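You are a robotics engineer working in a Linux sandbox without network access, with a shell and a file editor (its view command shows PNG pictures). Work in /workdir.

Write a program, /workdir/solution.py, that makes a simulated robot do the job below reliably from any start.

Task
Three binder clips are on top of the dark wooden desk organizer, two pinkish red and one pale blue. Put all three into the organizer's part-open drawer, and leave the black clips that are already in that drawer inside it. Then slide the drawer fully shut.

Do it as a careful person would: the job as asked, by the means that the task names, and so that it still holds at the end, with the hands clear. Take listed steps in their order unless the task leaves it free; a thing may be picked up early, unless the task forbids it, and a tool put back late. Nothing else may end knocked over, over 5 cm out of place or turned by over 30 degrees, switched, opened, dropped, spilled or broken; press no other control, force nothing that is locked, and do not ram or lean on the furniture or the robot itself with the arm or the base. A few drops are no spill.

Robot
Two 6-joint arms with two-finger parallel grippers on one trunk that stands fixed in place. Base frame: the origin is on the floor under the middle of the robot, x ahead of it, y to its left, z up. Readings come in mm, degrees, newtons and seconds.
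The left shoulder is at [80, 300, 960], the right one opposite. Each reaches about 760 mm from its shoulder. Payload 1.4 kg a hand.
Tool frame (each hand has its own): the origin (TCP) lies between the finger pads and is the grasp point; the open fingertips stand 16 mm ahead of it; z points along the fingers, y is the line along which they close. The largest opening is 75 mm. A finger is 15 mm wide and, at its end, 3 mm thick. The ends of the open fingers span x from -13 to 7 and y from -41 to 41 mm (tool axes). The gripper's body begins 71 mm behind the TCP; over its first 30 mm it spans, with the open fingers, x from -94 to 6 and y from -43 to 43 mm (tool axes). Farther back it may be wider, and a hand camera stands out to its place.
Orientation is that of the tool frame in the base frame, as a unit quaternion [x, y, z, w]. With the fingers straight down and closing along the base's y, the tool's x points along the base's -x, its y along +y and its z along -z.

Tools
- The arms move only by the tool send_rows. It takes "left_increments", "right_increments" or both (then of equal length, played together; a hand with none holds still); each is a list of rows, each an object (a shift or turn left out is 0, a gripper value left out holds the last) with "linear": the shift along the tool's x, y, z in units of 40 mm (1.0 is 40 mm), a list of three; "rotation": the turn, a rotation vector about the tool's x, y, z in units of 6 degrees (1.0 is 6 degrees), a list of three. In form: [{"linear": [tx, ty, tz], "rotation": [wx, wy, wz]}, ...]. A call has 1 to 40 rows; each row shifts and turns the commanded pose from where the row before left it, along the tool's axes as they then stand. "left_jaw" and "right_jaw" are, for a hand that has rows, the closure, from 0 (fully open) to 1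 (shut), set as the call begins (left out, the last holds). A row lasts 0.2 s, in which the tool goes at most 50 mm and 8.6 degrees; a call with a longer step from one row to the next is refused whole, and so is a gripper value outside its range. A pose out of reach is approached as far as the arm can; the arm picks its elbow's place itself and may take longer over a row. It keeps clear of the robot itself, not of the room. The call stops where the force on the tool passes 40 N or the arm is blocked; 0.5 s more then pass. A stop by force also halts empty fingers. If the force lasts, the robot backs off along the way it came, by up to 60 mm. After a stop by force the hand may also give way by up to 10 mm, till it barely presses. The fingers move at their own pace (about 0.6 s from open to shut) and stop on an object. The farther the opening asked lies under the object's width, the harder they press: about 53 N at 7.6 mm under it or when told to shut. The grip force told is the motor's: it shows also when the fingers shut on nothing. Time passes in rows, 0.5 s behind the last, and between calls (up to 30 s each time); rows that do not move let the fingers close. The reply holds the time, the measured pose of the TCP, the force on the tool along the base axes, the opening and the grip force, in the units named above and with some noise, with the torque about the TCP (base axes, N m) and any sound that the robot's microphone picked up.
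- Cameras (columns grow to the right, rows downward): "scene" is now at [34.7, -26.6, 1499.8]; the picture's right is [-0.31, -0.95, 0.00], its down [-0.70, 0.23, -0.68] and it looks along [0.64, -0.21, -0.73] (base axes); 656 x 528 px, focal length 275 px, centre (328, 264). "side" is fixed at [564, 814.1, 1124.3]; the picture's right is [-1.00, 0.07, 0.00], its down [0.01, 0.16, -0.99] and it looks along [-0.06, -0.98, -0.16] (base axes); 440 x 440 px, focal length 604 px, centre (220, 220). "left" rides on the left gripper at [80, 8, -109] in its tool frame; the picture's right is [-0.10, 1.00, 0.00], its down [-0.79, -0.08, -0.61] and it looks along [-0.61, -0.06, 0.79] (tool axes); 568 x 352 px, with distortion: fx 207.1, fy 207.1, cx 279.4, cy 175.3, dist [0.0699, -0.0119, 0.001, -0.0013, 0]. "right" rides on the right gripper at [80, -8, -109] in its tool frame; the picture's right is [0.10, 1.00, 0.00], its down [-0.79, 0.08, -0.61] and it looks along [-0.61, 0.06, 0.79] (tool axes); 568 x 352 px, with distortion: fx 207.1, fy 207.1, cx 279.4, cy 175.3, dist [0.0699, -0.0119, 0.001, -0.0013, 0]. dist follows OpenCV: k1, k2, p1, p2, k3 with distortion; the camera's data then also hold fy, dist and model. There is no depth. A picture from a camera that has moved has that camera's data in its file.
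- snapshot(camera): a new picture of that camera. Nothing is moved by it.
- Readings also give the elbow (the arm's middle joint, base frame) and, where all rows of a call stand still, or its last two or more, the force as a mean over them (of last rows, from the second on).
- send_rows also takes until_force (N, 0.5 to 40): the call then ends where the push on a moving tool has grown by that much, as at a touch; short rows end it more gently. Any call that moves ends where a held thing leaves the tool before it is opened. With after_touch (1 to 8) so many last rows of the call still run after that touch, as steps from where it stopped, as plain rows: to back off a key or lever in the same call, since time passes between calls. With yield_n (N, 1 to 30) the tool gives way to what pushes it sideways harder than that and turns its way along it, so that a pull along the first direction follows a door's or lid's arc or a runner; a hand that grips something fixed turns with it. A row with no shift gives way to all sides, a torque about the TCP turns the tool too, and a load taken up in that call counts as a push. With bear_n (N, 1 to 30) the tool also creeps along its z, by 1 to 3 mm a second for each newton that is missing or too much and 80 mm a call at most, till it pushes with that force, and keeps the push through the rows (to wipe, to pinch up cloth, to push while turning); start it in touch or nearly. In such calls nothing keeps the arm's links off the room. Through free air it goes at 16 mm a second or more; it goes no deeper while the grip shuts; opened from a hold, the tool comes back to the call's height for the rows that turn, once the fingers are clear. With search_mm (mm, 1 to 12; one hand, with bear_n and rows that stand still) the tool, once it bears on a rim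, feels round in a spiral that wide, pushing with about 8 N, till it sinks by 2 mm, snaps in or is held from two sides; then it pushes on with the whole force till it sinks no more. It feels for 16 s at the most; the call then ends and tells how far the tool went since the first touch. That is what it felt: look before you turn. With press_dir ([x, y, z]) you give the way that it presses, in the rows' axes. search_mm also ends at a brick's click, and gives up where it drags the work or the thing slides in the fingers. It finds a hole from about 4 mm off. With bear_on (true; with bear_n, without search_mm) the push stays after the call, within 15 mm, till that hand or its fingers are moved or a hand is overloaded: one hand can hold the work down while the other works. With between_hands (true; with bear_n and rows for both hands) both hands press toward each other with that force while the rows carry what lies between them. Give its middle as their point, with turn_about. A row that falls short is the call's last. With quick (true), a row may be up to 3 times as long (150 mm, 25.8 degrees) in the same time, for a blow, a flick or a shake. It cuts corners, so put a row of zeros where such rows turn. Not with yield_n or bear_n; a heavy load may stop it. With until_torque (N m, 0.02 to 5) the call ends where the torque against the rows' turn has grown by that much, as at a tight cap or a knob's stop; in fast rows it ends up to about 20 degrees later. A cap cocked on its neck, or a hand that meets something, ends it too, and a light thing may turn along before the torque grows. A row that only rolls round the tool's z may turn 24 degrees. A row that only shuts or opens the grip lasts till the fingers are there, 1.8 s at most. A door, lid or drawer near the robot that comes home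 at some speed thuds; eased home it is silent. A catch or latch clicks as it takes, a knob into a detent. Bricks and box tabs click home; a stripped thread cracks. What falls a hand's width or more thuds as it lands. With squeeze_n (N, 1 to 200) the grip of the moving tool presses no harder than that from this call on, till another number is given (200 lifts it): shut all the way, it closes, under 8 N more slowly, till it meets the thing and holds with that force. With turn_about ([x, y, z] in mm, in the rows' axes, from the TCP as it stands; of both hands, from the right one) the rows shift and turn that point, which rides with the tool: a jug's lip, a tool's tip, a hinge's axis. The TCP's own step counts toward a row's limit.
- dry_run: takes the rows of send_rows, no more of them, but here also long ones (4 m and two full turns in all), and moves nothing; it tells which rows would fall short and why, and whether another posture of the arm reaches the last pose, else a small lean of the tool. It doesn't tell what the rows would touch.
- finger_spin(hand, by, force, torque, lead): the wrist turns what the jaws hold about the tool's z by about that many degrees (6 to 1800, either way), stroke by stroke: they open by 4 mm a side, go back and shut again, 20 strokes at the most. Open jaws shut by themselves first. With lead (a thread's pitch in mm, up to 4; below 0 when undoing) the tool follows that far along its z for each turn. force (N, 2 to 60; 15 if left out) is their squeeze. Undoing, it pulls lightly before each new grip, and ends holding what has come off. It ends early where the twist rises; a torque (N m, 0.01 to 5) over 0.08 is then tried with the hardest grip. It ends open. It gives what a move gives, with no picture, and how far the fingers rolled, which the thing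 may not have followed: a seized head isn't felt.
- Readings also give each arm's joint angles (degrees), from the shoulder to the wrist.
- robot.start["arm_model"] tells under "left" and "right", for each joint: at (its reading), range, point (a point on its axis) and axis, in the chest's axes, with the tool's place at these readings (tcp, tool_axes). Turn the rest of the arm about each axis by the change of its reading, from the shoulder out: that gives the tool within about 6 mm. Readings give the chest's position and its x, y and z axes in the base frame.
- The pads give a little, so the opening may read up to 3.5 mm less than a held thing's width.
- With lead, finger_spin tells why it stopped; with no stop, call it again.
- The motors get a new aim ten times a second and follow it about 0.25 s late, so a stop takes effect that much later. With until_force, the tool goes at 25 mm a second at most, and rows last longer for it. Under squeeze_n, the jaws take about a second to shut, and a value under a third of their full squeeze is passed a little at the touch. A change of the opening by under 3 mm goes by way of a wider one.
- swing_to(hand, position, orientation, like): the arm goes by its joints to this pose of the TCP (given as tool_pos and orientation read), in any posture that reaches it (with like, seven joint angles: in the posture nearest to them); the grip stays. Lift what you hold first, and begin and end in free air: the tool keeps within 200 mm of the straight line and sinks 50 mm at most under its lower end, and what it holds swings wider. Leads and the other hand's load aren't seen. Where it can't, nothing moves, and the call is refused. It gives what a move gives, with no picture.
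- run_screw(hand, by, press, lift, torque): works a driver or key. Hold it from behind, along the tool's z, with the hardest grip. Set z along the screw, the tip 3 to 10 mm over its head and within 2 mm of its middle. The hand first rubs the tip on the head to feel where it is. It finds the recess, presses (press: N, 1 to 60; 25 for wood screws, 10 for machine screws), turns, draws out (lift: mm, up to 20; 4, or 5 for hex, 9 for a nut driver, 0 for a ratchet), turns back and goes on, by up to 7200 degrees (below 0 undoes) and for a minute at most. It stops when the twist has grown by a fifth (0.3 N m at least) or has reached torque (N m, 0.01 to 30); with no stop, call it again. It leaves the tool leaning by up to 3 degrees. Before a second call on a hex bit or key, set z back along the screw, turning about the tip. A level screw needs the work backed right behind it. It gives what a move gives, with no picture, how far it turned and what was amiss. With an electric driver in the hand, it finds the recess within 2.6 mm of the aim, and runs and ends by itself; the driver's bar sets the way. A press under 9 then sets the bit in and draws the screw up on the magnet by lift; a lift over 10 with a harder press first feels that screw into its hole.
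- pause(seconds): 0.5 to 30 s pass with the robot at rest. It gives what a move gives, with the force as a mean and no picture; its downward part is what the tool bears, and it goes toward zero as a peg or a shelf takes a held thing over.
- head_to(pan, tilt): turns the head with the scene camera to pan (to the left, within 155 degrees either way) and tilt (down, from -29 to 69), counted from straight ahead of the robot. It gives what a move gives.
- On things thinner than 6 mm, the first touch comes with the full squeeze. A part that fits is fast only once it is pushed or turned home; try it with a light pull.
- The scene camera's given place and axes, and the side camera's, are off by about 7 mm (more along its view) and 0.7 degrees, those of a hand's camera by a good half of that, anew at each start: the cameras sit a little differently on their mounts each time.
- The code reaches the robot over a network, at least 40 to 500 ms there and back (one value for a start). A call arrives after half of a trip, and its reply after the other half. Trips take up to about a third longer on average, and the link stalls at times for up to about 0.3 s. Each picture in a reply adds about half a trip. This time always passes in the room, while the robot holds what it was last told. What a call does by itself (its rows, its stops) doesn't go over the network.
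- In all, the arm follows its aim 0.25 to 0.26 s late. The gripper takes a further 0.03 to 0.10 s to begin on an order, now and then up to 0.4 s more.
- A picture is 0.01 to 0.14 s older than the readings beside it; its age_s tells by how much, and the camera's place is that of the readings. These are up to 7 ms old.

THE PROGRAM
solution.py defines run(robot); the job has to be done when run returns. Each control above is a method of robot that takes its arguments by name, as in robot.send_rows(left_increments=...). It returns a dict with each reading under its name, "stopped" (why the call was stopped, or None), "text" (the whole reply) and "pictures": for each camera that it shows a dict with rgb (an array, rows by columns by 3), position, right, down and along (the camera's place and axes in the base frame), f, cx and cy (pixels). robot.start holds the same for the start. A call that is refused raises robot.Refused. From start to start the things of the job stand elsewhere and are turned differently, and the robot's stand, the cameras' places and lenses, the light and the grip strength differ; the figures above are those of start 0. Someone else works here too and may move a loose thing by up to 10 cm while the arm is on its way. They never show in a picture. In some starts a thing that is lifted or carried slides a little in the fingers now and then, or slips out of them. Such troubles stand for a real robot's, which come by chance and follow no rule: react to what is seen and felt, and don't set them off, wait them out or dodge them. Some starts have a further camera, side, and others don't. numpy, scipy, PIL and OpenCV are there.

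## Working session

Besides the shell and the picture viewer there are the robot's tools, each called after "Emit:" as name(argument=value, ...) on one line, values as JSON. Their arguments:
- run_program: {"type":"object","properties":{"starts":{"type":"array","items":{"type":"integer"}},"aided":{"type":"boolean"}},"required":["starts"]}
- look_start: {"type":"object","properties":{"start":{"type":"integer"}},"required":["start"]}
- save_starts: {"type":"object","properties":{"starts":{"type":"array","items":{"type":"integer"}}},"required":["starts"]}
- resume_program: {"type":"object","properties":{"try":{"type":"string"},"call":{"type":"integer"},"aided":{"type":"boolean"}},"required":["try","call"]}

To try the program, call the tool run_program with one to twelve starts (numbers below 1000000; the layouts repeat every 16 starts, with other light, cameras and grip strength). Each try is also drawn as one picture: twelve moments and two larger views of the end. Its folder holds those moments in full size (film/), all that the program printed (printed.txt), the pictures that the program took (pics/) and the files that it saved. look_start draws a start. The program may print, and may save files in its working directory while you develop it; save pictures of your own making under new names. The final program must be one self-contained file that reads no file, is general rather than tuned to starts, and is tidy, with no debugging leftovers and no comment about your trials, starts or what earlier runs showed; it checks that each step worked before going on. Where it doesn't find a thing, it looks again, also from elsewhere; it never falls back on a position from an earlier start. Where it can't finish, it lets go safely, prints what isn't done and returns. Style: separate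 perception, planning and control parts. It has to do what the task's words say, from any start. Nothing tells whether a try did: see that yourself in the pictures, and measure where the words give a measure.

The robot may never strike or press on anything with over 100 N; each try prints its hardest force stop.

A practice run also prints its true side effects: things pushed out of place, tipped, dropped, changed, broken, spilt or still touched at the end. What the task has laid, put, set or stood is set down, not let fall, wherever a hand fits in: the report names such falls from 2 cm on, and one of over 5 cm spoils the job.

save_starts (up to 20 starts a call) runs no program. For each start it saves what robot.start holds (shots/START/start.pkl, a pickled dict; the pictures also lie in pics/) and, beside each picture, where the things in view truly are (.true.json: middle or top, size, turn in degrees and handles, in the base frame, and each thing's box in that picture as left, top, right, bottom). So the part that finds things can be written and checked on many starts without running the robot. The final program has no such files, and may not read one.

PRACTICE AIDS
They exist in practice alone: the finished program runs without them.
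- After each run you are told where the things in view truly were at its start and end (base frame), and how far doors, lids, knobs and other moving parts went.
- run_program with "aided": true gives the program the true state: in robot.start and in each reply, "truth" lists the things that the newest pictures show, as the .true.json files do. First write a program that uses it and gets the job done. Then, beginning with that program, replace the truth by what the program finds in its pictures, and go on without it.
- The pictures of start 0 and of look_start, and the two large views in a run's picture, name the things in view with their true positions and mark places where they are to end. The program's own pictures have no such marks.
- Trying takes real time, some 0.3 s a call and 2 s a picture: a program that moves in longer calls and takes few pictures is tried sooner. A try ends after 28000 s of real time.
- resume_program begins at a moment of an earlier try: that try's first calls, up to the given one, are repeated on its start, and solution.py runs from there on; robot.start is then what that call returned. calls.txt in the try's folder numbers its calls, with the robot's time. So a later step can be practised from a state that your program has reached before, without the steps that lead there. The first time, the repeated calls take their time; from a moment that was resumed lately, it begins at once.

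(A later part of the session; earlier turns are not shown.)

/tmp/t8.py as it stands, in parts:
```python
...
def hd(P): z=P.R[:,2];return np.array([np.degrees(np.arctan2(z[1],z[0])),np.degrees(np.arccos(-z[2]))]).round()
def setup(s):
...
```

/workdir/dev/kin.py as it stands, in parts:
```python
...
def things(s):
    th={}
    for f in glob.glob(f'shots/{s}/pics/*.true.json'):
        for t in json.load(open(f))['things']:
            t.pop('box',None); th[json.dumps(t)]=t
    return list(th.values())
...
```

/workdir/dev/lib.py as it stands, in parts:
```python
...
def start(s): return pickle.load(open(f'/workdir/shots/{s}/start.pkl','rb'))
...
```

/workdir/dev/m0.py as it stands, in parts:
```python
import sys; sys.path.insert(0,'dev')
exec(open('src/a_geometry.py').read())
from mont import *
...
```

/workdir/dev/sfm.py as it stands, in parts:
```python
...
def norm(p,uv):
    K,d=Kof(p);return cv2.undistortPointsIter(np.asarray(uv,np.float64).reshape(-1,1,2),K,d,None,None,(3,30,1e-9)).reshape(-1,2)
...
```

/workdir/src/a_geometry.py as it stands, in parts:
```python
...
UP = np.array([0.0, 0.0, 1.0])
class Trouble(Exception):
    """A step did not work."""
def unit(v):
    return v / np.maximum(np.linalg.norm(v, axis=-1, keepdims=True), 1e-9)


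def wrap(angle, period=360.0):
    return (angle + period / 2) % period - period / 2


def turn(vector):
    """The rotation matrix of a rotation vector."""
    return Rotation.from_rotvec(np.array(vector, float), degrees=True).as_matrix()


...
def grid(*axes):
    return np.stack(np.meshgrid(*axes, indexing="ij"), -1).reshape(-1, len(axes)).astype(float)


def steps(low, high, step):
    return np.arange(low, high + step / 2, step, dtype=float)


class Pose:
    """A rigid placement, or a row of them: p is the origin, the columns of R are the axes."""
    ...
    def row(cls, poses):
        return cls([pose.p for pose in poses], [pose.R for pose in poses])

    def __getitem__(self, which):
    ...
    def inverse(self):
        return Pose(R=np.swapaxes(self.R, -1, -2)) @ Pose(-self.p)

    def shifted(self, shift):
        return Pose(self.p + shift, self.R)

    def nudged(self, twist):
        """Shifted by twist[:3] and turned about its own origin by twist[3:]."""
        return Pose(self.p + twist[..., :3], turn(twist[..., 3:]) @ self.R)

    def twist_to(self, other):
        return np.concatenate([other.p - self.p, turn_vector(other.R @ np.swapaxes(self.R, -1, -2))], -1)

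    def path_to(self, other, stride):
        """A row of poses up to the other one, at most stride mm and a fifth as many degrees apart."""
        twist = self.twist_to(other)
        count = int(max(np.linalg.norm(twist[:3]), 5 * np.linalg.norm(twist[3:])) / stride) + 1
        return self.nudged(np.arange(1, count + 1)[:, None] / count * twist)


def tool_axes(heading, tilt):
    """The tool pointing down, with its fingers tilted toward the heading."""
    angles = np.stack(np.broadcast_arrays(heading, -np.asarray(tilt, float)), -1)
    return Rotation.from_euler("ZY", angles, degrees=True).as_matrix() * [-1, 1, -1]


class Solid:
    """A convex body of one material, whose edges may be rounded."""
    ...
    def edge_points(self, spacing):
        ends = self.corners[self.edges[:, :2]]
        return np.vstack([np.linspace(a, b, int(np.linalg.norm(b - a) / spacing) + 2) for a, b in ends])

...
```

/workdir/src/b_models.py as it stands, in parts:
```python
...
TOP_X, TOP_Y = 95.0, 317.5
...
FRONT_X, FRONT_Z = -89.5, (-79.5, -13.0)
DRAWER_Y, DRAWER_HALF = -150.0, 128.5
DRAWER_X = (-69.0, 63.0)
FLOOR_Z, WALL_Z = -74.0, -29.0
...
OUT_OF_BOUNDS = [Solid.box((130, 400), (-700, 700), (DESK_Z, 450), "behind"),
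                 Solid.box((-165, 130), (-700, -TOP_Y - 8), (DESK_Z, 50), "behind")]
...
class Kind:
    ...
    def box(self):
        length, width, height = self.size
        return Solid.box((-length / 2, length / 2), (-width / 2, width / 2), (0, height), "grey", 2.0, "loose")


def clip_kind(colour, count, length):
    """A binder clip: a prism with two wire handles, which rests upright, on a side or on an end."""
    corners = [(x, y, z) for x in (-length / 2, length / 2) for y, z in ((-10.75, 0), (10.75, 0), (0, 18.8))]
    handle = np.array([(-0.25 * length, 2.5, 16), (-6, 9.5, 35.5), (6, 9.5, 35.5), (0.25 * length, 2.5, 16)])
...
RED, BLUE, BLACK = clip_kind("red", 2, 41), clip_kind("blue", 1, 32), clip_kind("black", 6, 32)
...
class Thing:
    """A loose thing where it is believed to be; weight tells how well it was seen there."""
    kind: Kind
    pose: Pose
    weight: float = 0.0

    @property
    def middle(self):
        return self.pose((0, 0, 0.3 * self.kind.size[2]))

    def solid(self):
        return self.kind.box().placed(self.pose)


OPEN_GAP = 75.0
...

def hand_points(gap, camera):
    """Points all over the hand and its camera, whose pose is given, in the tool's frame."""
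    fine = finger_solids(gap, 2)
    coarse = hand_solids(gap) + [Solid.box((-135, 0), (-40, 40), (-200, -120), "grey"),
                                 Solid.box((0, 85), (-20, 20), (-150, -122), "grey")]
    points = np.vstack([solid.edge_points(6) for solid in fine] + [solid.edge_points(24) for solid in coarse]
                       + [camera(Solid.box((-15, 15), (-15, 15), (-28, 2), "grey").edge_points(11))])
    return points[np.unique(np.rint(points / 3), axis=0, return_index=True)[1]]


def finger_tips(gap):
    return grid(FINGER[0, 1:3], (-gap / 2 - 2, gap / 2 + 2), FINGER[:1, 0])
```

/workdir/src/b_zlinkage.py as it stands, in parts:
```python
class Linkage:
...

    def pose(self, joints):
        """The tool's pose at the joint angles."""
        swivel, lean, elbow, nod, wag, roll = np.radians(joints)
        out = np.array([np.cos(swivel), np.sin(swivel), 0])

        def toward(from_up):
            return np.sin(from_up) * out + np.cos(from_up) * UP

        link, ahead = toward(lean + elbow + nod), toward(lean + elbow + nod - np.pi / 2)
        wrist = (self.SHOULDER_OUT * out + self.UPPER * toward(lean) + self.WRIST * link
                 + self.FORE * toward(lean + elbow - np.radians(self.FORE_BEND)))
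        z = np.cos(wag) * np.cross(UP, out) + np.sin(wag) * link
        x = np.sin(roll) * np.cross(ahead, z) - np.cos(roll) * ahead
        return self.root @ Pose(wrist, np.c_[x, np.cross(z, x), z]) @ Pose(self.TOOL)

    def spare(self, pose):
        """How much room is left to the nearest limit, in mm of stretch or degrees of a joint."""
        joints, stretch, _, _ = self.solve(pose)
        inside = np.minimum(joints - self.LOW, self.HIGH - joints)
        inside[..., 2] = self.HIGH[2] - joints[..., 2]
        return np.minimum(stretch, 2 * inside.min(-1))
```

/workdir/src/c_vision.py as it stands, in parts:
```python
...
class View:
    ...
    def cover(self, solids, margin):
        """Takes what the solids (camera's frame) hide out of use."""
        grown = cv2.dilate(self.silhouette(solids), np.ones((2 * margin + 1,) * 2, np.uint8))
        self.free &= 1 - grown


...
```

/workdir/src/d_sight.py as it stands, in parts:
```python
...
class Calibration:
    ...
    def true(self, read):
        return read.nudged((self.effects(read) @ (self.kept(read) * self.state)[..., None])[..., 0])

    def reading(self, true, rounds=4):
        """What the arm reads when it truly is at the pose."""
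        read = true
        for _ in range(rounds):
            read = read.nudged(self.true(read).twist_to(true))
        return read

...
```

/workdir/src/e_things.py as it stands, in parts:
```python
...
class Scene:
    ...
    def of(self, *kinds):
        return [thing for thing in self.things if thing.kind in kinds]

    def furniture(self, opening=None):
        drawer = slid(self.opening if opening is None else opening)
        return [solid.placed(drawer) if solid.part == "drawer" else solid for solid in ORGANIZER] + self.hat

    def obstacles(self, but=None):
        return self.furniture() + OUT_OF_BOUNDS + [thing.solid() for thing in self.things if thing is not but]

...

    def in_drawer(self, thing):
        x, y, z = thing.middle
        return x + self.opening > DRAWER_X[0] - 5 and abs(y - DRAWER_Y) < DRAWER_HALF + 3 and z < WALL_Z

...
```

```bash
cd /workdir; python3 - <<'E'
import re
p='src/b_zlinkage.py';s=open(p).read()
a=s.index('    def pose(self, joints):');b=s.index('    def spare(self, pose):')
s=s[:a]+'''    def pose(self, joints):
        """The tool's pose at the joint angles."""
        swivel, lean, elbow, nod, wag, roll = np.moveaxis(np.radians(joints), -1, 0)[..., None]
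        out = np.cos(swivel) * [1, 0, 0] + np.sin(swivel) * [0, 1, 0]

        def toward(from_up):
            return np.sin(from_up) * out + np.cos(from_up) * UP

        link, ahead = toward(lean + elbow + nod), toward(lean + elbow + nod - np.pi / 2)
        wrist = (self.SHOULDER_OUT * out + self.UPPER * toward(lean) + self.WRIST * link
                 + self.FORE * toward(lean + elbow - np.radians(self.FORE_BEND)))
        z = np.cos(wag) * np.cross(UP, out) + np.sin(wag) * link
        x = np.sin(roll) * np.cross(ahead, z) - np.cos(roll) * ahead
        return self.root @ Pose(wrist, np.stack([x, np.cross(z, x), z], -1)) @ Pose(self.TOOL)

'''+s[b:]
open(p,'w').write(s)
p='src/a_geometry.py';s=open(p).read()
s=s.replace('''        return cls([pose.p for pose in poses], [pose.R for pose in poses])
''','''        """One row of all the poses and rows of poses."""
        return cls(np.concatenate([pose.p.reshape(-1, 3) for pose in poses]),
                   np.concatenate([pose.R.reshape(-1, 3, 3) for pose in poses]))
''')
s=s.replace('''    def path_to(self, other, stride):
        """A row of poses up to the other one, at most stride mm and a fifth as many degrees apart."""
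        twist = self.twist_to(other)
        count = int(max(np.linalg.norm(twist[:3]), 5 * np.linalg.norm(twist[3:])) / stride) + 1
        return self.nudged(np.arange(1, count + 1)[:, None] / count * twist)
''','''    def way_to(self, other):
        """The length of the move to the other pose, with 5 mm counted for a degree."""
        twist = self.twist_to(other)
        return np.maximum(np.linalg.norm(twist[..., :3], axis=-1), 5 * np.linalg.norm(twist[..., 3:], axis=-1))

    def path_to(self, other, stride):
        """A straight row of poses up to the other one, at most the stride apart."""
        count = int(self.way_to(other) / stride) + 1
        return self.nudged(np.arange(1, count + 1)[:, None] / count * self.twist_to(other))
''')
open(p,'w').write(s)
E
cat > src/f_planning.py <<'E'


# ======================================================================================
# Planning
# ======================================================================================

LEAST_SPARE, LEAST_CLEARANCE, AMPLE_CLEARANCE = 12.0, 2.0, 14.0
TILTS = steps(20, 65, 5)
RELEASE_PLAY = 12.0


def clearance(poses, checks, thinning=1, ample=AMPLE_CLEARANCE):
    """For each of a row of poses, how near it comes to anything, up to an ample distance.

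    Each check is a set of points that the pose carries and the solids that these must clear."""
    least = np.full(len(poses), ample)
    for points, solids in checks:
        world = poses(points[::thinning]).reshape(-1, 3)
        gaps = np.full(len(world), ample)
        for solid in solids:
            low, high = solid.corners.min(0) - solid.radius - ample, solid.corners.max(0) + solid.radius + ample
            near = np.flatnonzero(world[:, 2] < high[2])
            for axis in (0, 1):
                near = near[(world[near, axis] > low[axis]) & (world[near, axis] < high[axis])]
            gaps[near] = np.minimum(gaps[near], solid.gap(world[near]))
        least = np.minimum(least, gaps.reshape(len(poses), -1).min(1))
    return least


def tightness(gaps):
    """The cost of passing things so closely."""
    return ((AMPLE_CLEARANCE - gaps) / 6) ** 2 + 10 * np.maximum(LEAST_CLEARANCE - gaps, 0)


def refined(bounds, exact, batch):
    """Exact costs of the candidates whose lower bounds leave them a chance, and inf for the others."""
    totals, order = np.full(len(bounds), np.inf), np.argsort(bounds)
    for first in range(0, len(order), batch):
        chosen = order[first:first + batch]
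        chosen = chosen[bounds[chosen] < totals.min() + 0.5]
        if not len(chosen):
            break
        totals[chosen] = exact(chosen)
    return totals


def heading_of(direction):
    return np.degrees(np.arctan2(direction[..., 1], direction[..., 0]))


def backed(pose, height, back=0.3):
    """The pose raised by the height and drawn back toward the wrist by a share of that."""
    return pose.shifted(height * (UP - back * unit((pose.R[..., 2] - pose.R[..., 0]) * [1, 1, 0])))


def as_held(tool, clip):
    """The clip in the tool's frame once the closing fingers have squared and centred it."""
    held = tool.inverse() @ clip.pose
    axis = held.R[:, np.abs(held.R[1]).argmax()]
    held = Pose(R=turn(np.degrees(np.cross(axis * np.sign(axis[1]), (0, 1, 0))))) @ held
    return Thing(clip.kind, held.shifted(held((0, 0, clip.kind.size[2] / 2)) * [0, -1, 0]))


@dataclass
class Grasp:
    tool: Pose
    gap: float
    width: float
    cost: float


@dataclass
class Transfer:
    """One hand's way of taking a clip and setting it down on one of the spots."""
    side: str
    clip: Thing
    grasp: Grasp
    spots: np.ndarray
    setting: Pose
    cost: float


class Planner:
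    """Finds poses and routes for one hand that it can reach and that keep it clear of things."""

    def __init__(self, scene, calibration, camera):
        self.scene, self.calibration, self.camera = scene, calibration, camera
        self.linkage = calibration.linkage
        self.shoulder = self.linkage.root.p

    def spare(self, poses):
        return self.linkage.spare(self.calibration.reading(poses, rounds=1))

    def strain(self, poses):
        """The cost of working near the arm's limits at the poses and just above them."""
        spare = np.minimum(self.spare(poses), self.spare(backed(poses, 40)))
        return np.where(spare < LEAST_SPARE, np.inf, (np.maximum(40 - spare, 0) / 22) ** 2)

    def within_reach(self, pose):
        """The pose, drawn toward the shoulder as far as need be."""
        poses = Pose(pose.p + steps(0, 250, 5)[:, None] * unit((self.shoulder - pose.p) * [1, 1, 0]), [pose.R] * 51)
        return poses[int(np.minimum(self.spare(poses), 25).argmax())]

    def checks(self, gap, solids, load=None, level=-np.inf):
        """What the hand must clear, and what its load must clear above the level that it rests on."""
        checks = [(hand_points(gap, self.camera), solids)]
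        if load is not None:
            walls = [solid for solid in solids if solid.corners[:, 2].max() + solid.radius > level + 1]
            checks.append((load.pose(load.kind.hull_points()), walls))
        return checks

    def cheapest(self, poses, costs, checks):
        """The costs of the poses with strain and tightness added; inf for those that have no chance."""
        def exact(chosen):
            totals = costs[chosen] + self.strain(poses[chosen])
            fit = np.isfinite(totals)
            if fit.any():
                gaps = clearance(poses[chosen[fit]], checks)
                totals[fit] += np.where(gaps < LEAST_CLEARANCE, np.inf, tightness(gaps))
            return totals

        gaps = clearance(poses, checks, thinning=15)
        return refined(np.where(gaps < LEAST_CLEARANCE, np.inf, costs + tightness(gaps)), exact, 250)

    def grasps(self, clip, solids, near=None):
        """The best grasp for each way of holding the clip, best first; near is a tool pose to keep to."""
        length, found = clip.kind.size[0], []
        if clip.pose.R[2, 2] > 0.9:
            ways = [(1, 29, 19.0, (-4, 0, 3), 0.0), (0, 29, 16.0, (-4, 0, 3), 0.7)]
        else:
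            ways = [(0, 7, length, (-1, 0, 9), 0.0), (1, 30, 19.0, (-1, 0, 9), 0.3), (2, 18, 35.5, (-1, 0, 9), 0.7)]
        for axis, height, width, pad, extra in ways:
            closing = clip.pose.R[:, axis]
            if abs(closing[2]) > 0.5:
                continue
            side, askew, tilt = grid((-90, 90), steps(-20, 20, 5), TILTS).T
            axes = tool_axes(heading_of(closing) + side + askew, tilt)
            poses = Pose(clip.pose((0, 0, height)) - axes @ pad, axes)
            gap = min(OPEN_GAP, clip.kind.size[axis] + 28)
            poses = poses.shifted(np.maximum(clip.level + 4 - poses(finger_tips(gap))[..., 2].min(1), 0)[:, None] * UP)
            costs = extra + (askew / 13) ** 2 + ((tilt - 33) / 20) ** 2
            if near is not None:
                costs += np.minimum(near.way_to(poses) / 60, 3)
            costs = self.cheapest(poses, costs, self.checks(gap, solids) + self.checks(width, solids))
            if np.isfinite(costs.min()):
                found.append(Grasp(poses[costs.argmin()], gap, width, costs.min()))
        return sorted(found, key=lambda grasp: grasp.cost)

    def settings(self, load, gap, spots, solids, preference):
        """Tool poses that set the load down on the spots, best first, with their costs.

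        The preference gives a cost for each of a row of tool poses."""
        headings = 3 * round(heading_of(spots.mean(0) - self.shoulder) / 3) + steps(-45, 45, 9)
        heading, tilt, spot, fall = grid(headings, TILTS, np.arange(len(spots)), (3, 8, 13)).T
        turned = Pose(np.zeros((len(tilt), 3)), tool_axes(heading, tilt))
        clips = turned @ load.pose
        corners = np.vstack([load.kind.corners, load.kind.wires.reshape(-1, 3)])
        foot = np.c_[clips(corners.mean(0)[None])[:, 0, :2], clips(corners)[..., 2].min(1)]
        poses = turned.shifted(spots[spot.astype(int)] - foot + fall[:, None] * UP)
        aslant = np.degrees(np.arccos(np.abs(clips.R[:, 2]).max(1).clip(0, 1)))
        poses, costs = poses[aslant < 28], ((aslant / 14) ** 2 + (fall - 3) / 4)[aslant < 28]
        if len(costs):
            costs = self.cheapest(poses, costs + preference(poses), self.checks(gap, solids, load, spots[0, 2]))
        order = np.argsort(costs)[:np.isfinite(costs).sum()]
        return poses[order], costs[order]

    def push(self):
        """The pose at which the shut fingers have just shut the drawer, from beside its knob."""
        heading, tilt, aside, height = grid(steps(-20, 20, 10), steps(50, 70, 5), (-40, -30, 30, 40), (-46, -52)).T
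        turned = Pose(np.zeros((len(tilt), 3)), tool_axes(heading, tilt))
        tips = turned(finger_tips(0))
        foremost = tips[np.arange(len(tips)), tips[..., 0].argmax(1)]
        poses = turned.shifted(np.c_[0 * aside + FRONT_X, DRAWER_Y + aside, height] - foremost)
        costs = (heading / 15) ** 2 + ((tilt - 60) / 15) ** 2 + self.strain(poses.shifted((-self.scene.opening - 25, 0, 0)))
        solids = [solid for solid in self.scene.furniture(0) if solid.part == "body"] + OUT_OF_BOUNDS
        costs = self.cheapest(poses, costs, self.checks(0, solids))
        if not np.isfinite(costs.min()):
            raise Trouble("the drawer's front is out of reach")
        return poses[costs.argmin()]


class Router:
    """Finds a hand's way: up from its start, across by its joints, and down to its goal."""

    HEIGHTS, BACKS = steps(0, 150, 7.5), np.array([0, 0.15, 0.3, 0.45, 0.65, 0.9])
    STOPS = np.array([0, 2, 4, 6, 8, 10, 12, 15, 20])
    DETOURS = np.array([(-80, 0, 0), (-40, 0, 0), (30, 0, 0), (60, 0, 0), (-40, 0, 50)])

    def __init__(self, planner, checks, laden):
        self.planner, self.checks, self.laden = planner, checks, laden
        self.calibration, self.linkage = planner.calibration, planner.linkage

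    def toll(self, poses, thinning=1):
        """The cost of a mm of way at each pose. A load is kept low and over surfaces that would catch it."""
        toll = 0.004 + tightness(clearance(poses, self.checks, thinning)) / 30
        if self.laden:
            toll += 0.05 * ~self.planner.scene.sheltered(poses.p) + 0.0003 * np.maximum(poses.p[:, 2] - 30, 0)
        return toll

    def climbs(self, pose):
        """For each stop height the cheapest climb from the pose (a row of poses), and its cost."""
        back, height = grid(self.BACKS, self.HEIGHTS).T
        poses = backed(Pose.row([pose] * len(back)), height[:, None], back[:, None])
        tolls = np.where(self.planner.spare(poses) < 6, np.inf, self.toll(poses) * self.HEIGHTS[1] * np.hypot(1, back))
        costs = np.where(height > 0, tolls, 0).reshape(len(self.BACKS), -1).cumsum(1)[:, self.STOPS]
        firsts = costs.argmin(0) * len(self.HEIGHTS)
        return [poses[first:first + stop + 1] for first, stop in zip(firsts, self.STOPS)], costs.min(0)

    def joints(self, poses):
        return self.linkage.joints(self.calibration.reading(poses, rounds=3))

    def sweep(self, knots, count):
        """Poses along the moves through each set of three knots (joint angles), count for each half."""
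        shares = np.arange(count)[:, None] / count
        joints = np.concatenate([knots[:, k, None] * (1 - shares) + knots[:, k + 1, None] * shares for k in (0, 1)]
                                + [knots[:, 2:]], 1)
        return self.calibration.true(self.linkage.pose(joints.reshape(-1, 6)))

    def sweep_costs(self, knots, count, thinning):
        poses = self.sweep(knots, count)
        lengths = np.r_[poses[:-1].way_to(poses[1:]), 0].reshape(len(knots), -1)[:, :-1]
        tolls = self.toll(poses, thinning).reshape(len(knots), -1)
        return (lengths * (tolls[:, 1:] + tolls[:, :-1]) / 2).sum(1)

    def route(self, start, goal, short):
        """The way as a dense row of poses; it ends on the descent, so much higher than the goal."""
        (ups, up_costs), (downs, down_costs) = self.climbs(start), self.climbs(goal)
        last = int(min(short, self.HEIGHTS[self.STOPS[np.isfinite(down_costs)].max()]) / self.HEIGHTS[1])
        down_costs[self.STOPS < last] = np.inf
        up, down = grid(np.flatnonzero(np.isfinite(up_costs)), np.flatnonzero(np.isfinite(down_costs))).astype(int).T
        tops, ends = Pose.row([ups[k][-1] for k in up]), Pose.row([downs[k][-1] for k in down])
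        middles = tops.nudged(tops.twist_to(ends) / 2)
        first, final = self.joints(tops), self.joints(ends)
        knots, costs = [np.stack([first, (first + final) / 2, final], 1)], [up_costs[up] + down_costs[down]]
        for detour in self.DETOURS if start.way_to(goal) > 120 else []:
            vias = middles.shifted(detour)
            knots.append(np.stack([first, self.joints(vias), final], 1))
            costs.append(np.where(self.planner.spare(vias) < 6, np.inf, costs[0] + 0.2))
        knots, costs = np.concatenate(knots), np.concatenate(costs)
        best = refined(costs + self.sweep_costs(knots, 5, 9),
                       lambda chosen: costs[chosen] + self.sweep_costs(knots[chosen], 14, 1), 12).argmin()
        climb, descent = ups[up[best % len(up)]], downs[down[best % len(up)]]
        path = Pose.row([climb, self.sweep(knots[best][None], 60), descent[last:][::-1]])
        ends = clearance(Pose.row([start, goal]), self.checks)
        if clearance(path, self.checks).min() < min(ends.min(), LEAST_CLEARANCE) - 3:
            raise Trouble("there is no free way for the hand")
        return path

    def paced(self, path):
        """The path thinned to one pose a row, with shorter steps where there is little room."""
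        along = np.r_[0, np.cumsum(path[:-1].way_to(path[1:]))]
        strides = np.interp(clearance(path, self.checks, 2, ample=35.0), (4, 14, 35), (6, 13, 30))
        strides[-1] = min(strides[-1], 10)
        strides = (strides + 0.3 * np.abs(along - along[:, None])).min(1)
        rows = np.r_[0, np.cumsum(np.diff(along) / strides[1:])] + 1e-6 * np.arange(len(along))
        places = np.interp(np.linspace(0, rows[-1], int(rows[-1]) + 2)[1:], rows, np.arange(len(path)))
        before = np.minimum(places.astype(int), len(path) - 2)
        return path[before].nudged((places - before)[:, None] * path[before].twist_to(path[before + 1]))


def ways_to_drawer(side, planner, clip, solids):
    """The hand's transfers of the clip straight into the drawer, whose far end it uses first."""
    spots = planner.scene.drawer_spots()
    far_end = DRAWER_Y - DRAWER_HALF
    for grasp in planner.grasps(clip, solids):
        poses, costs = planner.settings(as_held(grasp.tool, clip), grasp.width + RELEASE_PLAY, spots, solids,
                                        lambda tools: (tools.p[:, 1] - far_end) / 200)
        if len(costs):
            yield Transfer(side, clip, grasp, spots, poses[0], grasp.cost + costs[0])


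def ways_to_other_hand(side, planner, taker, clip, solids):
    """The hand's transfers of the clip to a place on the top from which the taker can fetch it."""
    spots = grid(steps(-65, -20, 15), steps(0, 90, 15), [0])
    for grasp in planner.grasps(clip, solids):
        load = as_held(grasp.tool, clip)

        def handiness(tools):
            askew = wrap(heading_of(tools.R[..., 1]) - heading_of(tools.p - taker.shoulder), 90)
            return np.linalg.norm((tools.p - taker.shoulder)[:, :2], axis=1) / 25 + (askew / 20) ** 2

        poses, costs = planner.settings(load, grasp.width + RELEASE_PLAY, spots, solids, handiness)
        for tool, cost in list(zip(poses, costs - handiness(poses)))[:40:8]:
            for onward in taker.grasps(set_down(tool, load, 0), solids)[:1]:
                yield Transfer(side, clip, grasp, spots, tool, grasp.cost + cost + onward.cost + RELAY_COST)


RELAY_COST = 5.0


def set_down(tool, load, level):
    """The load as it comes to rest on the level when the tool lets go of it."""
    pose = tool @ load.pose
    upmost = pose.R[:, np.abs(pose.R[2]).argmax()]
    rested = Thing(load.kind, Pose(pose.p, turn(np.degrees(np.cross(upmost * np.sign(upmost[2]), UP))) @ pose.R), 0.3)
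    return replace(rested, pose=rested.pose.shifted((level - rested.level) * UP))


def choose_transfer(scene, planners, clips):
    """The best transfer for the clip that is easiest to grasp among those that have one."""
    def ease(clip):
        return min([grasp.cost for planner in planners.values()
                    for grasp in planner.grasps(clip, scene.obstacles(clip))], default=np.inf)

    for clip in sorted(clips, key=ease):
        solids = scene.obstacles(clip)
        ways = [way for side, planner in planners.items() for way in ways_to_drawer(side, planner, clip, solids)]
        if min([way.cost for way in ways], default=np.inf) > RELAY_COST + 1:
            ways += ways_to_other_hand("left", planners["left"], planners["right"], clip, solids)
        if ways:
            return min(ways, key=lambda way: way.cost)
    raise Trouble("no hand has a way to move the clips that are left")
E
python3 - <<'E'
p='/workdir/src/b_models.py';s=open(p).read()
s=s.replace('''"grey", 2.0, "loose")

''','''"grey", 2.0, "loose")

    def hull_points(self):
        return Solid(np.vstack([self.corners, self.wires.reshape(-1, 3)]), "grey").edge_points(8)

''')
s=s.replace('''    def solid(self):
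''','''    @property
    def level(self):
        return self.pose(np.vstack([self.kind.corners, self.kind.wires.reshape(-1, 3)]))[:, 2].min()

    def solid(self):
''')
s=s.replace('\n\n\n\n\ndef hand_points','\n\n\ndef hand_points')
open(p,'w').write(s)
p='/workdir/src/e_things.py';s=open(p).read()
s=s.replace('''    def in_drawer(self, thing):''','''    def drawer_spots(self):
        """Places on the drawer's floor that the top doesn't cover."""
        front = DRAWER_X[0] - self.opening + 18
        return grid(steps(front, max(-TOP_X - 5, front), 4), DRAWER_Y + steps(-105, 105, 10), [FLOOR_Z])

    def sheltered(self, places):
        """Which of the places lie well above the top or the open drawer."""
        x, y = places[:, 0], places[:, 1]
        over_drawer = (x > DRAWER_X[0] - self.opening) & (x < 0) & (np.abs(y - DRAWER_Y) < DRAWER_HALF - 10)
        return over_drawer | (np.abs(x) < TOP_X - 15) & (np.abs(y) < TOP_Y - 20)

    def in_drawer(self, thing):''')
open(p,'w').write(s)
E
cat > /tmp/t9.py <<'E'
import sys; sys.path.insert(0,'dev'); sys.path.insert(0,'/tmp')
from t8 import *
for s in map(int,sys.argv[1:]):
    sc,pl=setup(s);out=[];T0=time.time()
    for it in range(7):
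        todo=[c for c in sc.of(RED,BLUE) if not sc.in_drawer(c)]
        if not todo: break
        try: w=choose_transfer(sc,pl,todo)
        except Trouble as e: out.append('NONE');break
        c,g,P,p=w.clip,w.grasp,w.setting,pl[w.side];load=as_held(g.tool,c);sol=sc.obstacles(c)
        cl=clearance(Pose.row([P]),p.checks(g.width+12,sol,load,w.spots[0,2]))[0]
        t=time.time();rt=Router(p,p.checks(g.width,sol,load),True)
        try:
            path=rt.route(g.tool,P,0);pc=rt.paced(path);cc=clearance(path,p.checks(g.width,sol,load,0 if w.spots[0,2]==0 else -74));m=(path.p[:,2]>g.tool.p[2]+8)|(path.p[:,0]<-95)
            r='n%d z%.0f c%.0f u%.0f t%.1f'%(len(pc),path.p[:,2].max(),cc[m].min(),(np.linalg.norm(np.diff(path.p,axis=0),axis=1)*~sc.sheltered(path.p)[1:]).sum(),time.time()-t)
        except Trouble: r='NOROUTE'
        c.pose=set_down(P,load,w.spots[0,2]).pose
        out.append('%s%s w%d %s %.1f>%s %s %.1f cl%.0f %s'%(c.kind.colour[0],w.side[0],g.width,hd(g.tool),g.cost,c.pose.p[:2].round(),hd(P),w.cost,cl,r))
    print(s,'%.0fs'%(time.time()-T0),'\n   '.join(out).replace('. ',' ').replace('.]',']'),flush=True)
E
export OMP_NUM_THREADS=1; (python3 /tmp/t9.py 0 1 2 4 > /tmp/o1 2>&1 &  python3 /tmp/t9.py 5 9 10 14 > /tmp/o2 2>&1; wait); cat /tmp/o1 /tmp/o2
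```

```text
0 16s rl w19 [-0 40] 0.1>[-109 -105] [-15  45] 6.6 cl3 n31 z89 c3 u37 t0.2
   rr w19 [51 45] 0.4>[-119 -245] [ 0 35] 2.2 cl8 n33 z89 c5 u0 t0.2
   bl w19 [-40  50] 1.8>[-123  -55] [ 3 40] 7.8 cl2 n30 z50 c2 u73 t0.2
1 22s rr w16 [68 50] 2.3>[-115 -245] [ 3 40] 5.1 cl5 n32 z48 c6 u108 t0.3
   rl w16 [-43  50] 1.6>[-64  73] [-57  55] 6.9 cl14 n18 z46 c14 u0 t0.2
   rr w19 [33 40] 0.2>[-117 -135] [ 3 35] 2.5 cl7 n28 z90 c6 u4 t0.2
   br w19 [47 45] 2.2>[-123  -95] [ 3 35] 5.7 cl5 n25 z97 c6 u27 t0.2
2 14s bl w19 [-3 35] 0.0>[-109 -105] [-3 40] 3.9 cl4 n33 z44 c5 u168 t0.3
   rl w19 [34 50] 2.2>[-103 -145] [-3 50] 7.7 cl3 n43 z46 c4 u158 t0.3
   rl w16 [-41  50] 2.4>[-125  -55] [-3 35] 6.6 cl6 n29 z50 c5 u85 t0.3
4 24s rr w16 [38 60] 2.5>[-107 -245] [-3 50] 6.8 cl3 n36 z42 c3 u149 t0.2
   rl w16 [-12  60] 2.5>[-65  60] [-51  60] 8.9 cl14 n20 z45 c14 u0 t0.2
   rr w19 [39 55] 1.4>[-121 -135] [-3 40] 5.2 cl6 n27 z43 c4 u86 t0.3
   bl w19 [13 60] 8.0>[-63  61] [21 65] 14.7 cl14 n20 z46 c14 u0 t0.3
   br w19 [21 55] 1.5>[-121  -96] [ 6 40] 6.4 cl4 n25 z102 c4 u0 t0.3
5 17s rl w19 [ 2 45] 0.7>[-48  42] [-57  55] 7.5 cl14 n29 z49 c14 u0 t0.2
   br w16 [ 1 50] 1.7>[-115 -245] [ 3 40] 4.5 cl5 n33 z90 c6 u0 t0.2
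   rr w16 [33 40] 1.0>[-117 -135] [ 3 35] 3.4 cl6 n24 z90 c7 u0 t0.3
   NONE
9 20s rr w16 [28 45] 4.2>[-113 -245] [ 0 40] 6.0 cl7 n28 z92 c7 u0 t0.2
   rl w16 [-17  50] 2.7>[-66  46] [-51  45] 8.2 cl14 n18 z47 c14 u0 t0.2
   rr w19 [39 45] 0.4>[-113 -135] [ 0 40] 2.6 cl7 n25 z44 c4 u80 t0.2
   bl w19 [-37  55] 4.5>[-65  30] [21 55] 10.1 cl14 n28 z45 c14 u0 t0.2
   br w19 [21 40] 0.4>[-121  -95] [ 0 35] 3.4 cl6 n21 z44 c6 u74 t0.3
10 19s bl w19 [-0 40] 0.1>[-121  -55] [-6 35] 6.0 cl2 n36 z49 c2 u74 t0.3
   rl w19 [-21  50] 2.0>[-113 -105] [-15  45] 8.2 cl3 n33 z45 c3 u94 t0.3
   rl w19 [14 50] 2.4>[-65  30] [-69  50] 10.2 cl14 n34 z46 c14 u0 t0.2
   rr w16 [ 6 45] 2.7>[-113 -245] [ 0 40] 4.4 cl7 n28 z103 c7 u16 t0.3
14 18s rl w19 [-0 50] 0.7>[-113 -104] [-18  45] 7.0 cl3 n27 z88 c3 u0 t0.2
   bl w16 [-15  35] 0.8>[-117  -45] [ 0 40] 7.1 cl3 n24 z54 c3 u97 t0.2
   rl w16 [-8 40] 0.8>[-63  57] [-54  50] 9.0 cl14 n22 z47 c14 u0 t0.2
   rr w19 [36 60] 2.6>[-122 -245] [ 3 40] 6.2 cl7 n30 z90 c3 u42 t0.3
```

```bash
cd /workdir; python3 - <<'E'
p='/workdir/src/f_planning.py';s=open(p).read()
a=s.index('        length, found = clip.kind.size[0], []');b=s.index('            gap = min(OPEN_GAP, clip.kind')
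s=s[:a]+'''        found = []
        for axis, width, height, depth, extra in holds(clip):
            closing = clip.pose.R[:, axis]
            side, askew, tilt = grid((-90, 90), steps(-20, 20, 5), steps(20, 65, 2.5)).T
            axes = tool_axes(heading_of(closing) + side + askew, tilt)
            poses = Pose(clip.pose((0, 0, height)) - axes @ ((depth - 19) / 3, 0, depth), axes)
'''+s[b:]
s=s.replace('''@dataclass
class Grasp:''','''def holds(clip):
    """The ways to hold a clip: its axis along which the fingers close, its width there, the height
    on it that they pinch, the place along the tool's z that they pinch it with, and a cost."""
    if clip.pose.R[2, 2] > 0.9:
        return [(1, 19.0, 30, 5, 0.0), (1, 19.0, 32, 10, 0.8), (0, 16.0, 32, 10, 0.8)]
    ways = [(0, clip.kind.size[0], 7, 9, 0.0), (1, 19.0, 30, 9, 0.3), (2, 35.5, 18, 9, 0.7)]
    return [way for way in ways if abs(clip.pose.R[2, way[0]]) < 0.5]


@dataclass
class Grasp:''')
s=s.replace('''RELAY_COST = 5.0


''','').replace('RELEASE_PLAY = 12.0\n','RELEASE_PLAY = 12.0\nRELAY_COST = 5.0\n')
open(p,'w').write(s)
E
export OMP_NUM_THREADS=1; (python3 /tmp/t9.py 3 4 7 > /tmp/o1 2>&1 &  python3 /tmp/t9.py 5 11 15 > /tmp/o2 2>&1; wait); cat /tmp/o1 /tmp/o2
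```

```text
3 25s rr w19 [21 63] 3.2>[-117 -225] [ 0 45] 5.6 cl10 n38 z95 c4 u0 t0.3
   br w19 [11 53] 1.1>[-110 -135] [ 0 45] 3.6 cl7 n27 z85 c7 u0 t0.4
   rl w16 [-34  55] 4.7>[-119  -55] [ 3 45] 9.3 cl6 n28 z62 c5 u76 t0.3
4 27s rr w16 [38 58] 2.4>[-116 -245] [-3 45] 4.8 cl7 n34 z50 c7 u161 t0.2
   rl w16 [-12  58] 2.4>[-118  -55] [-3 50] 8.6 cl6 n21 z65 c6 u95 t0.2
   bl w19 [18 58] 5.1>[-66  61] [-51  55] 12.2 cl14 n30 z54 c14 u0 t0.2
   br w16 [39 55] 2.1>[-111 -135] [-3 45] 4.7 cl7 n21 z66 c7 u92 t0.2
7 32s br w16 [25 63] 3.4>[-117 -245] [ 3 45] 6.3 cl7 n48 z91 c8 u53 t0.3
   rr w19 [27 45] 1.3>[-113 -135] [ 3 40] 3.0 cl9 n29 z55 c4 u96 t0.2
   rl w16 [ 9 60] 3.6>[-64  28] [-57  65] 9.0 cl14 n28 z52 c14 u0 t0.2
   rr w19 [33 35] 0.2>[-121  -95] [ 3 30] 2.7 cl7 n25 z53 c4 u70 t0.2
5 49s rl w19 [ 7 48] 0.5>[-66  46] [-57  45] 7.9 cl13 n30 z49 c8 u0 t0.3
   rr w16 [43 40] 1.8>[-117 -245] [ 3 35] 2.7 cl9 n27 z99 c10 u42 t0.3
   br w16 [ 1 50] 1.7>[-109 -135] [ 3 45] 3.8 cl7 n28 z51 c7 u174 t0.3
   rl w19 [-24  58] 4.6>[-66  46] [-57  55] 10.5 cl14 n16 z54 c14 u0 t0.2
   rr w16 [33 38] 0.9>[-122  -85] [ 3 30] 2.7 cl9 n24 z113 c9 u0 t0.2
11 14s bl w16 [-3 40] 0.9>[-111 -105] [-3 40] 3.2 cl7 n33 z58 c8 u158 t0.3
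   rl w19 [-40  50] 1.7>[ -97 -145] [-3 55] 6.0 cl3 n34 z96 c3 u86 t0.2
   rl w16 [ 4 50] 1.5>[-125  -56] [ 6 35] 5.7 cl6 n34 z59 c4 u114 t0.3
15 23s bl w16 [11 40] 0.9>[-111 -105] [-3 40] 3.2 cl7 n20 z53 c8 u85 t0.3
   rl w16 [16 53] 1.9>[-120  -55] [-3 40] 6.3 cl8 n28 z51 c6 u92 t0.2
   rl w19 [27 55] 2.9>[-109 -145] [-3 50] 7.2 cl3 n39 z58 c3 u128 t0.3
```

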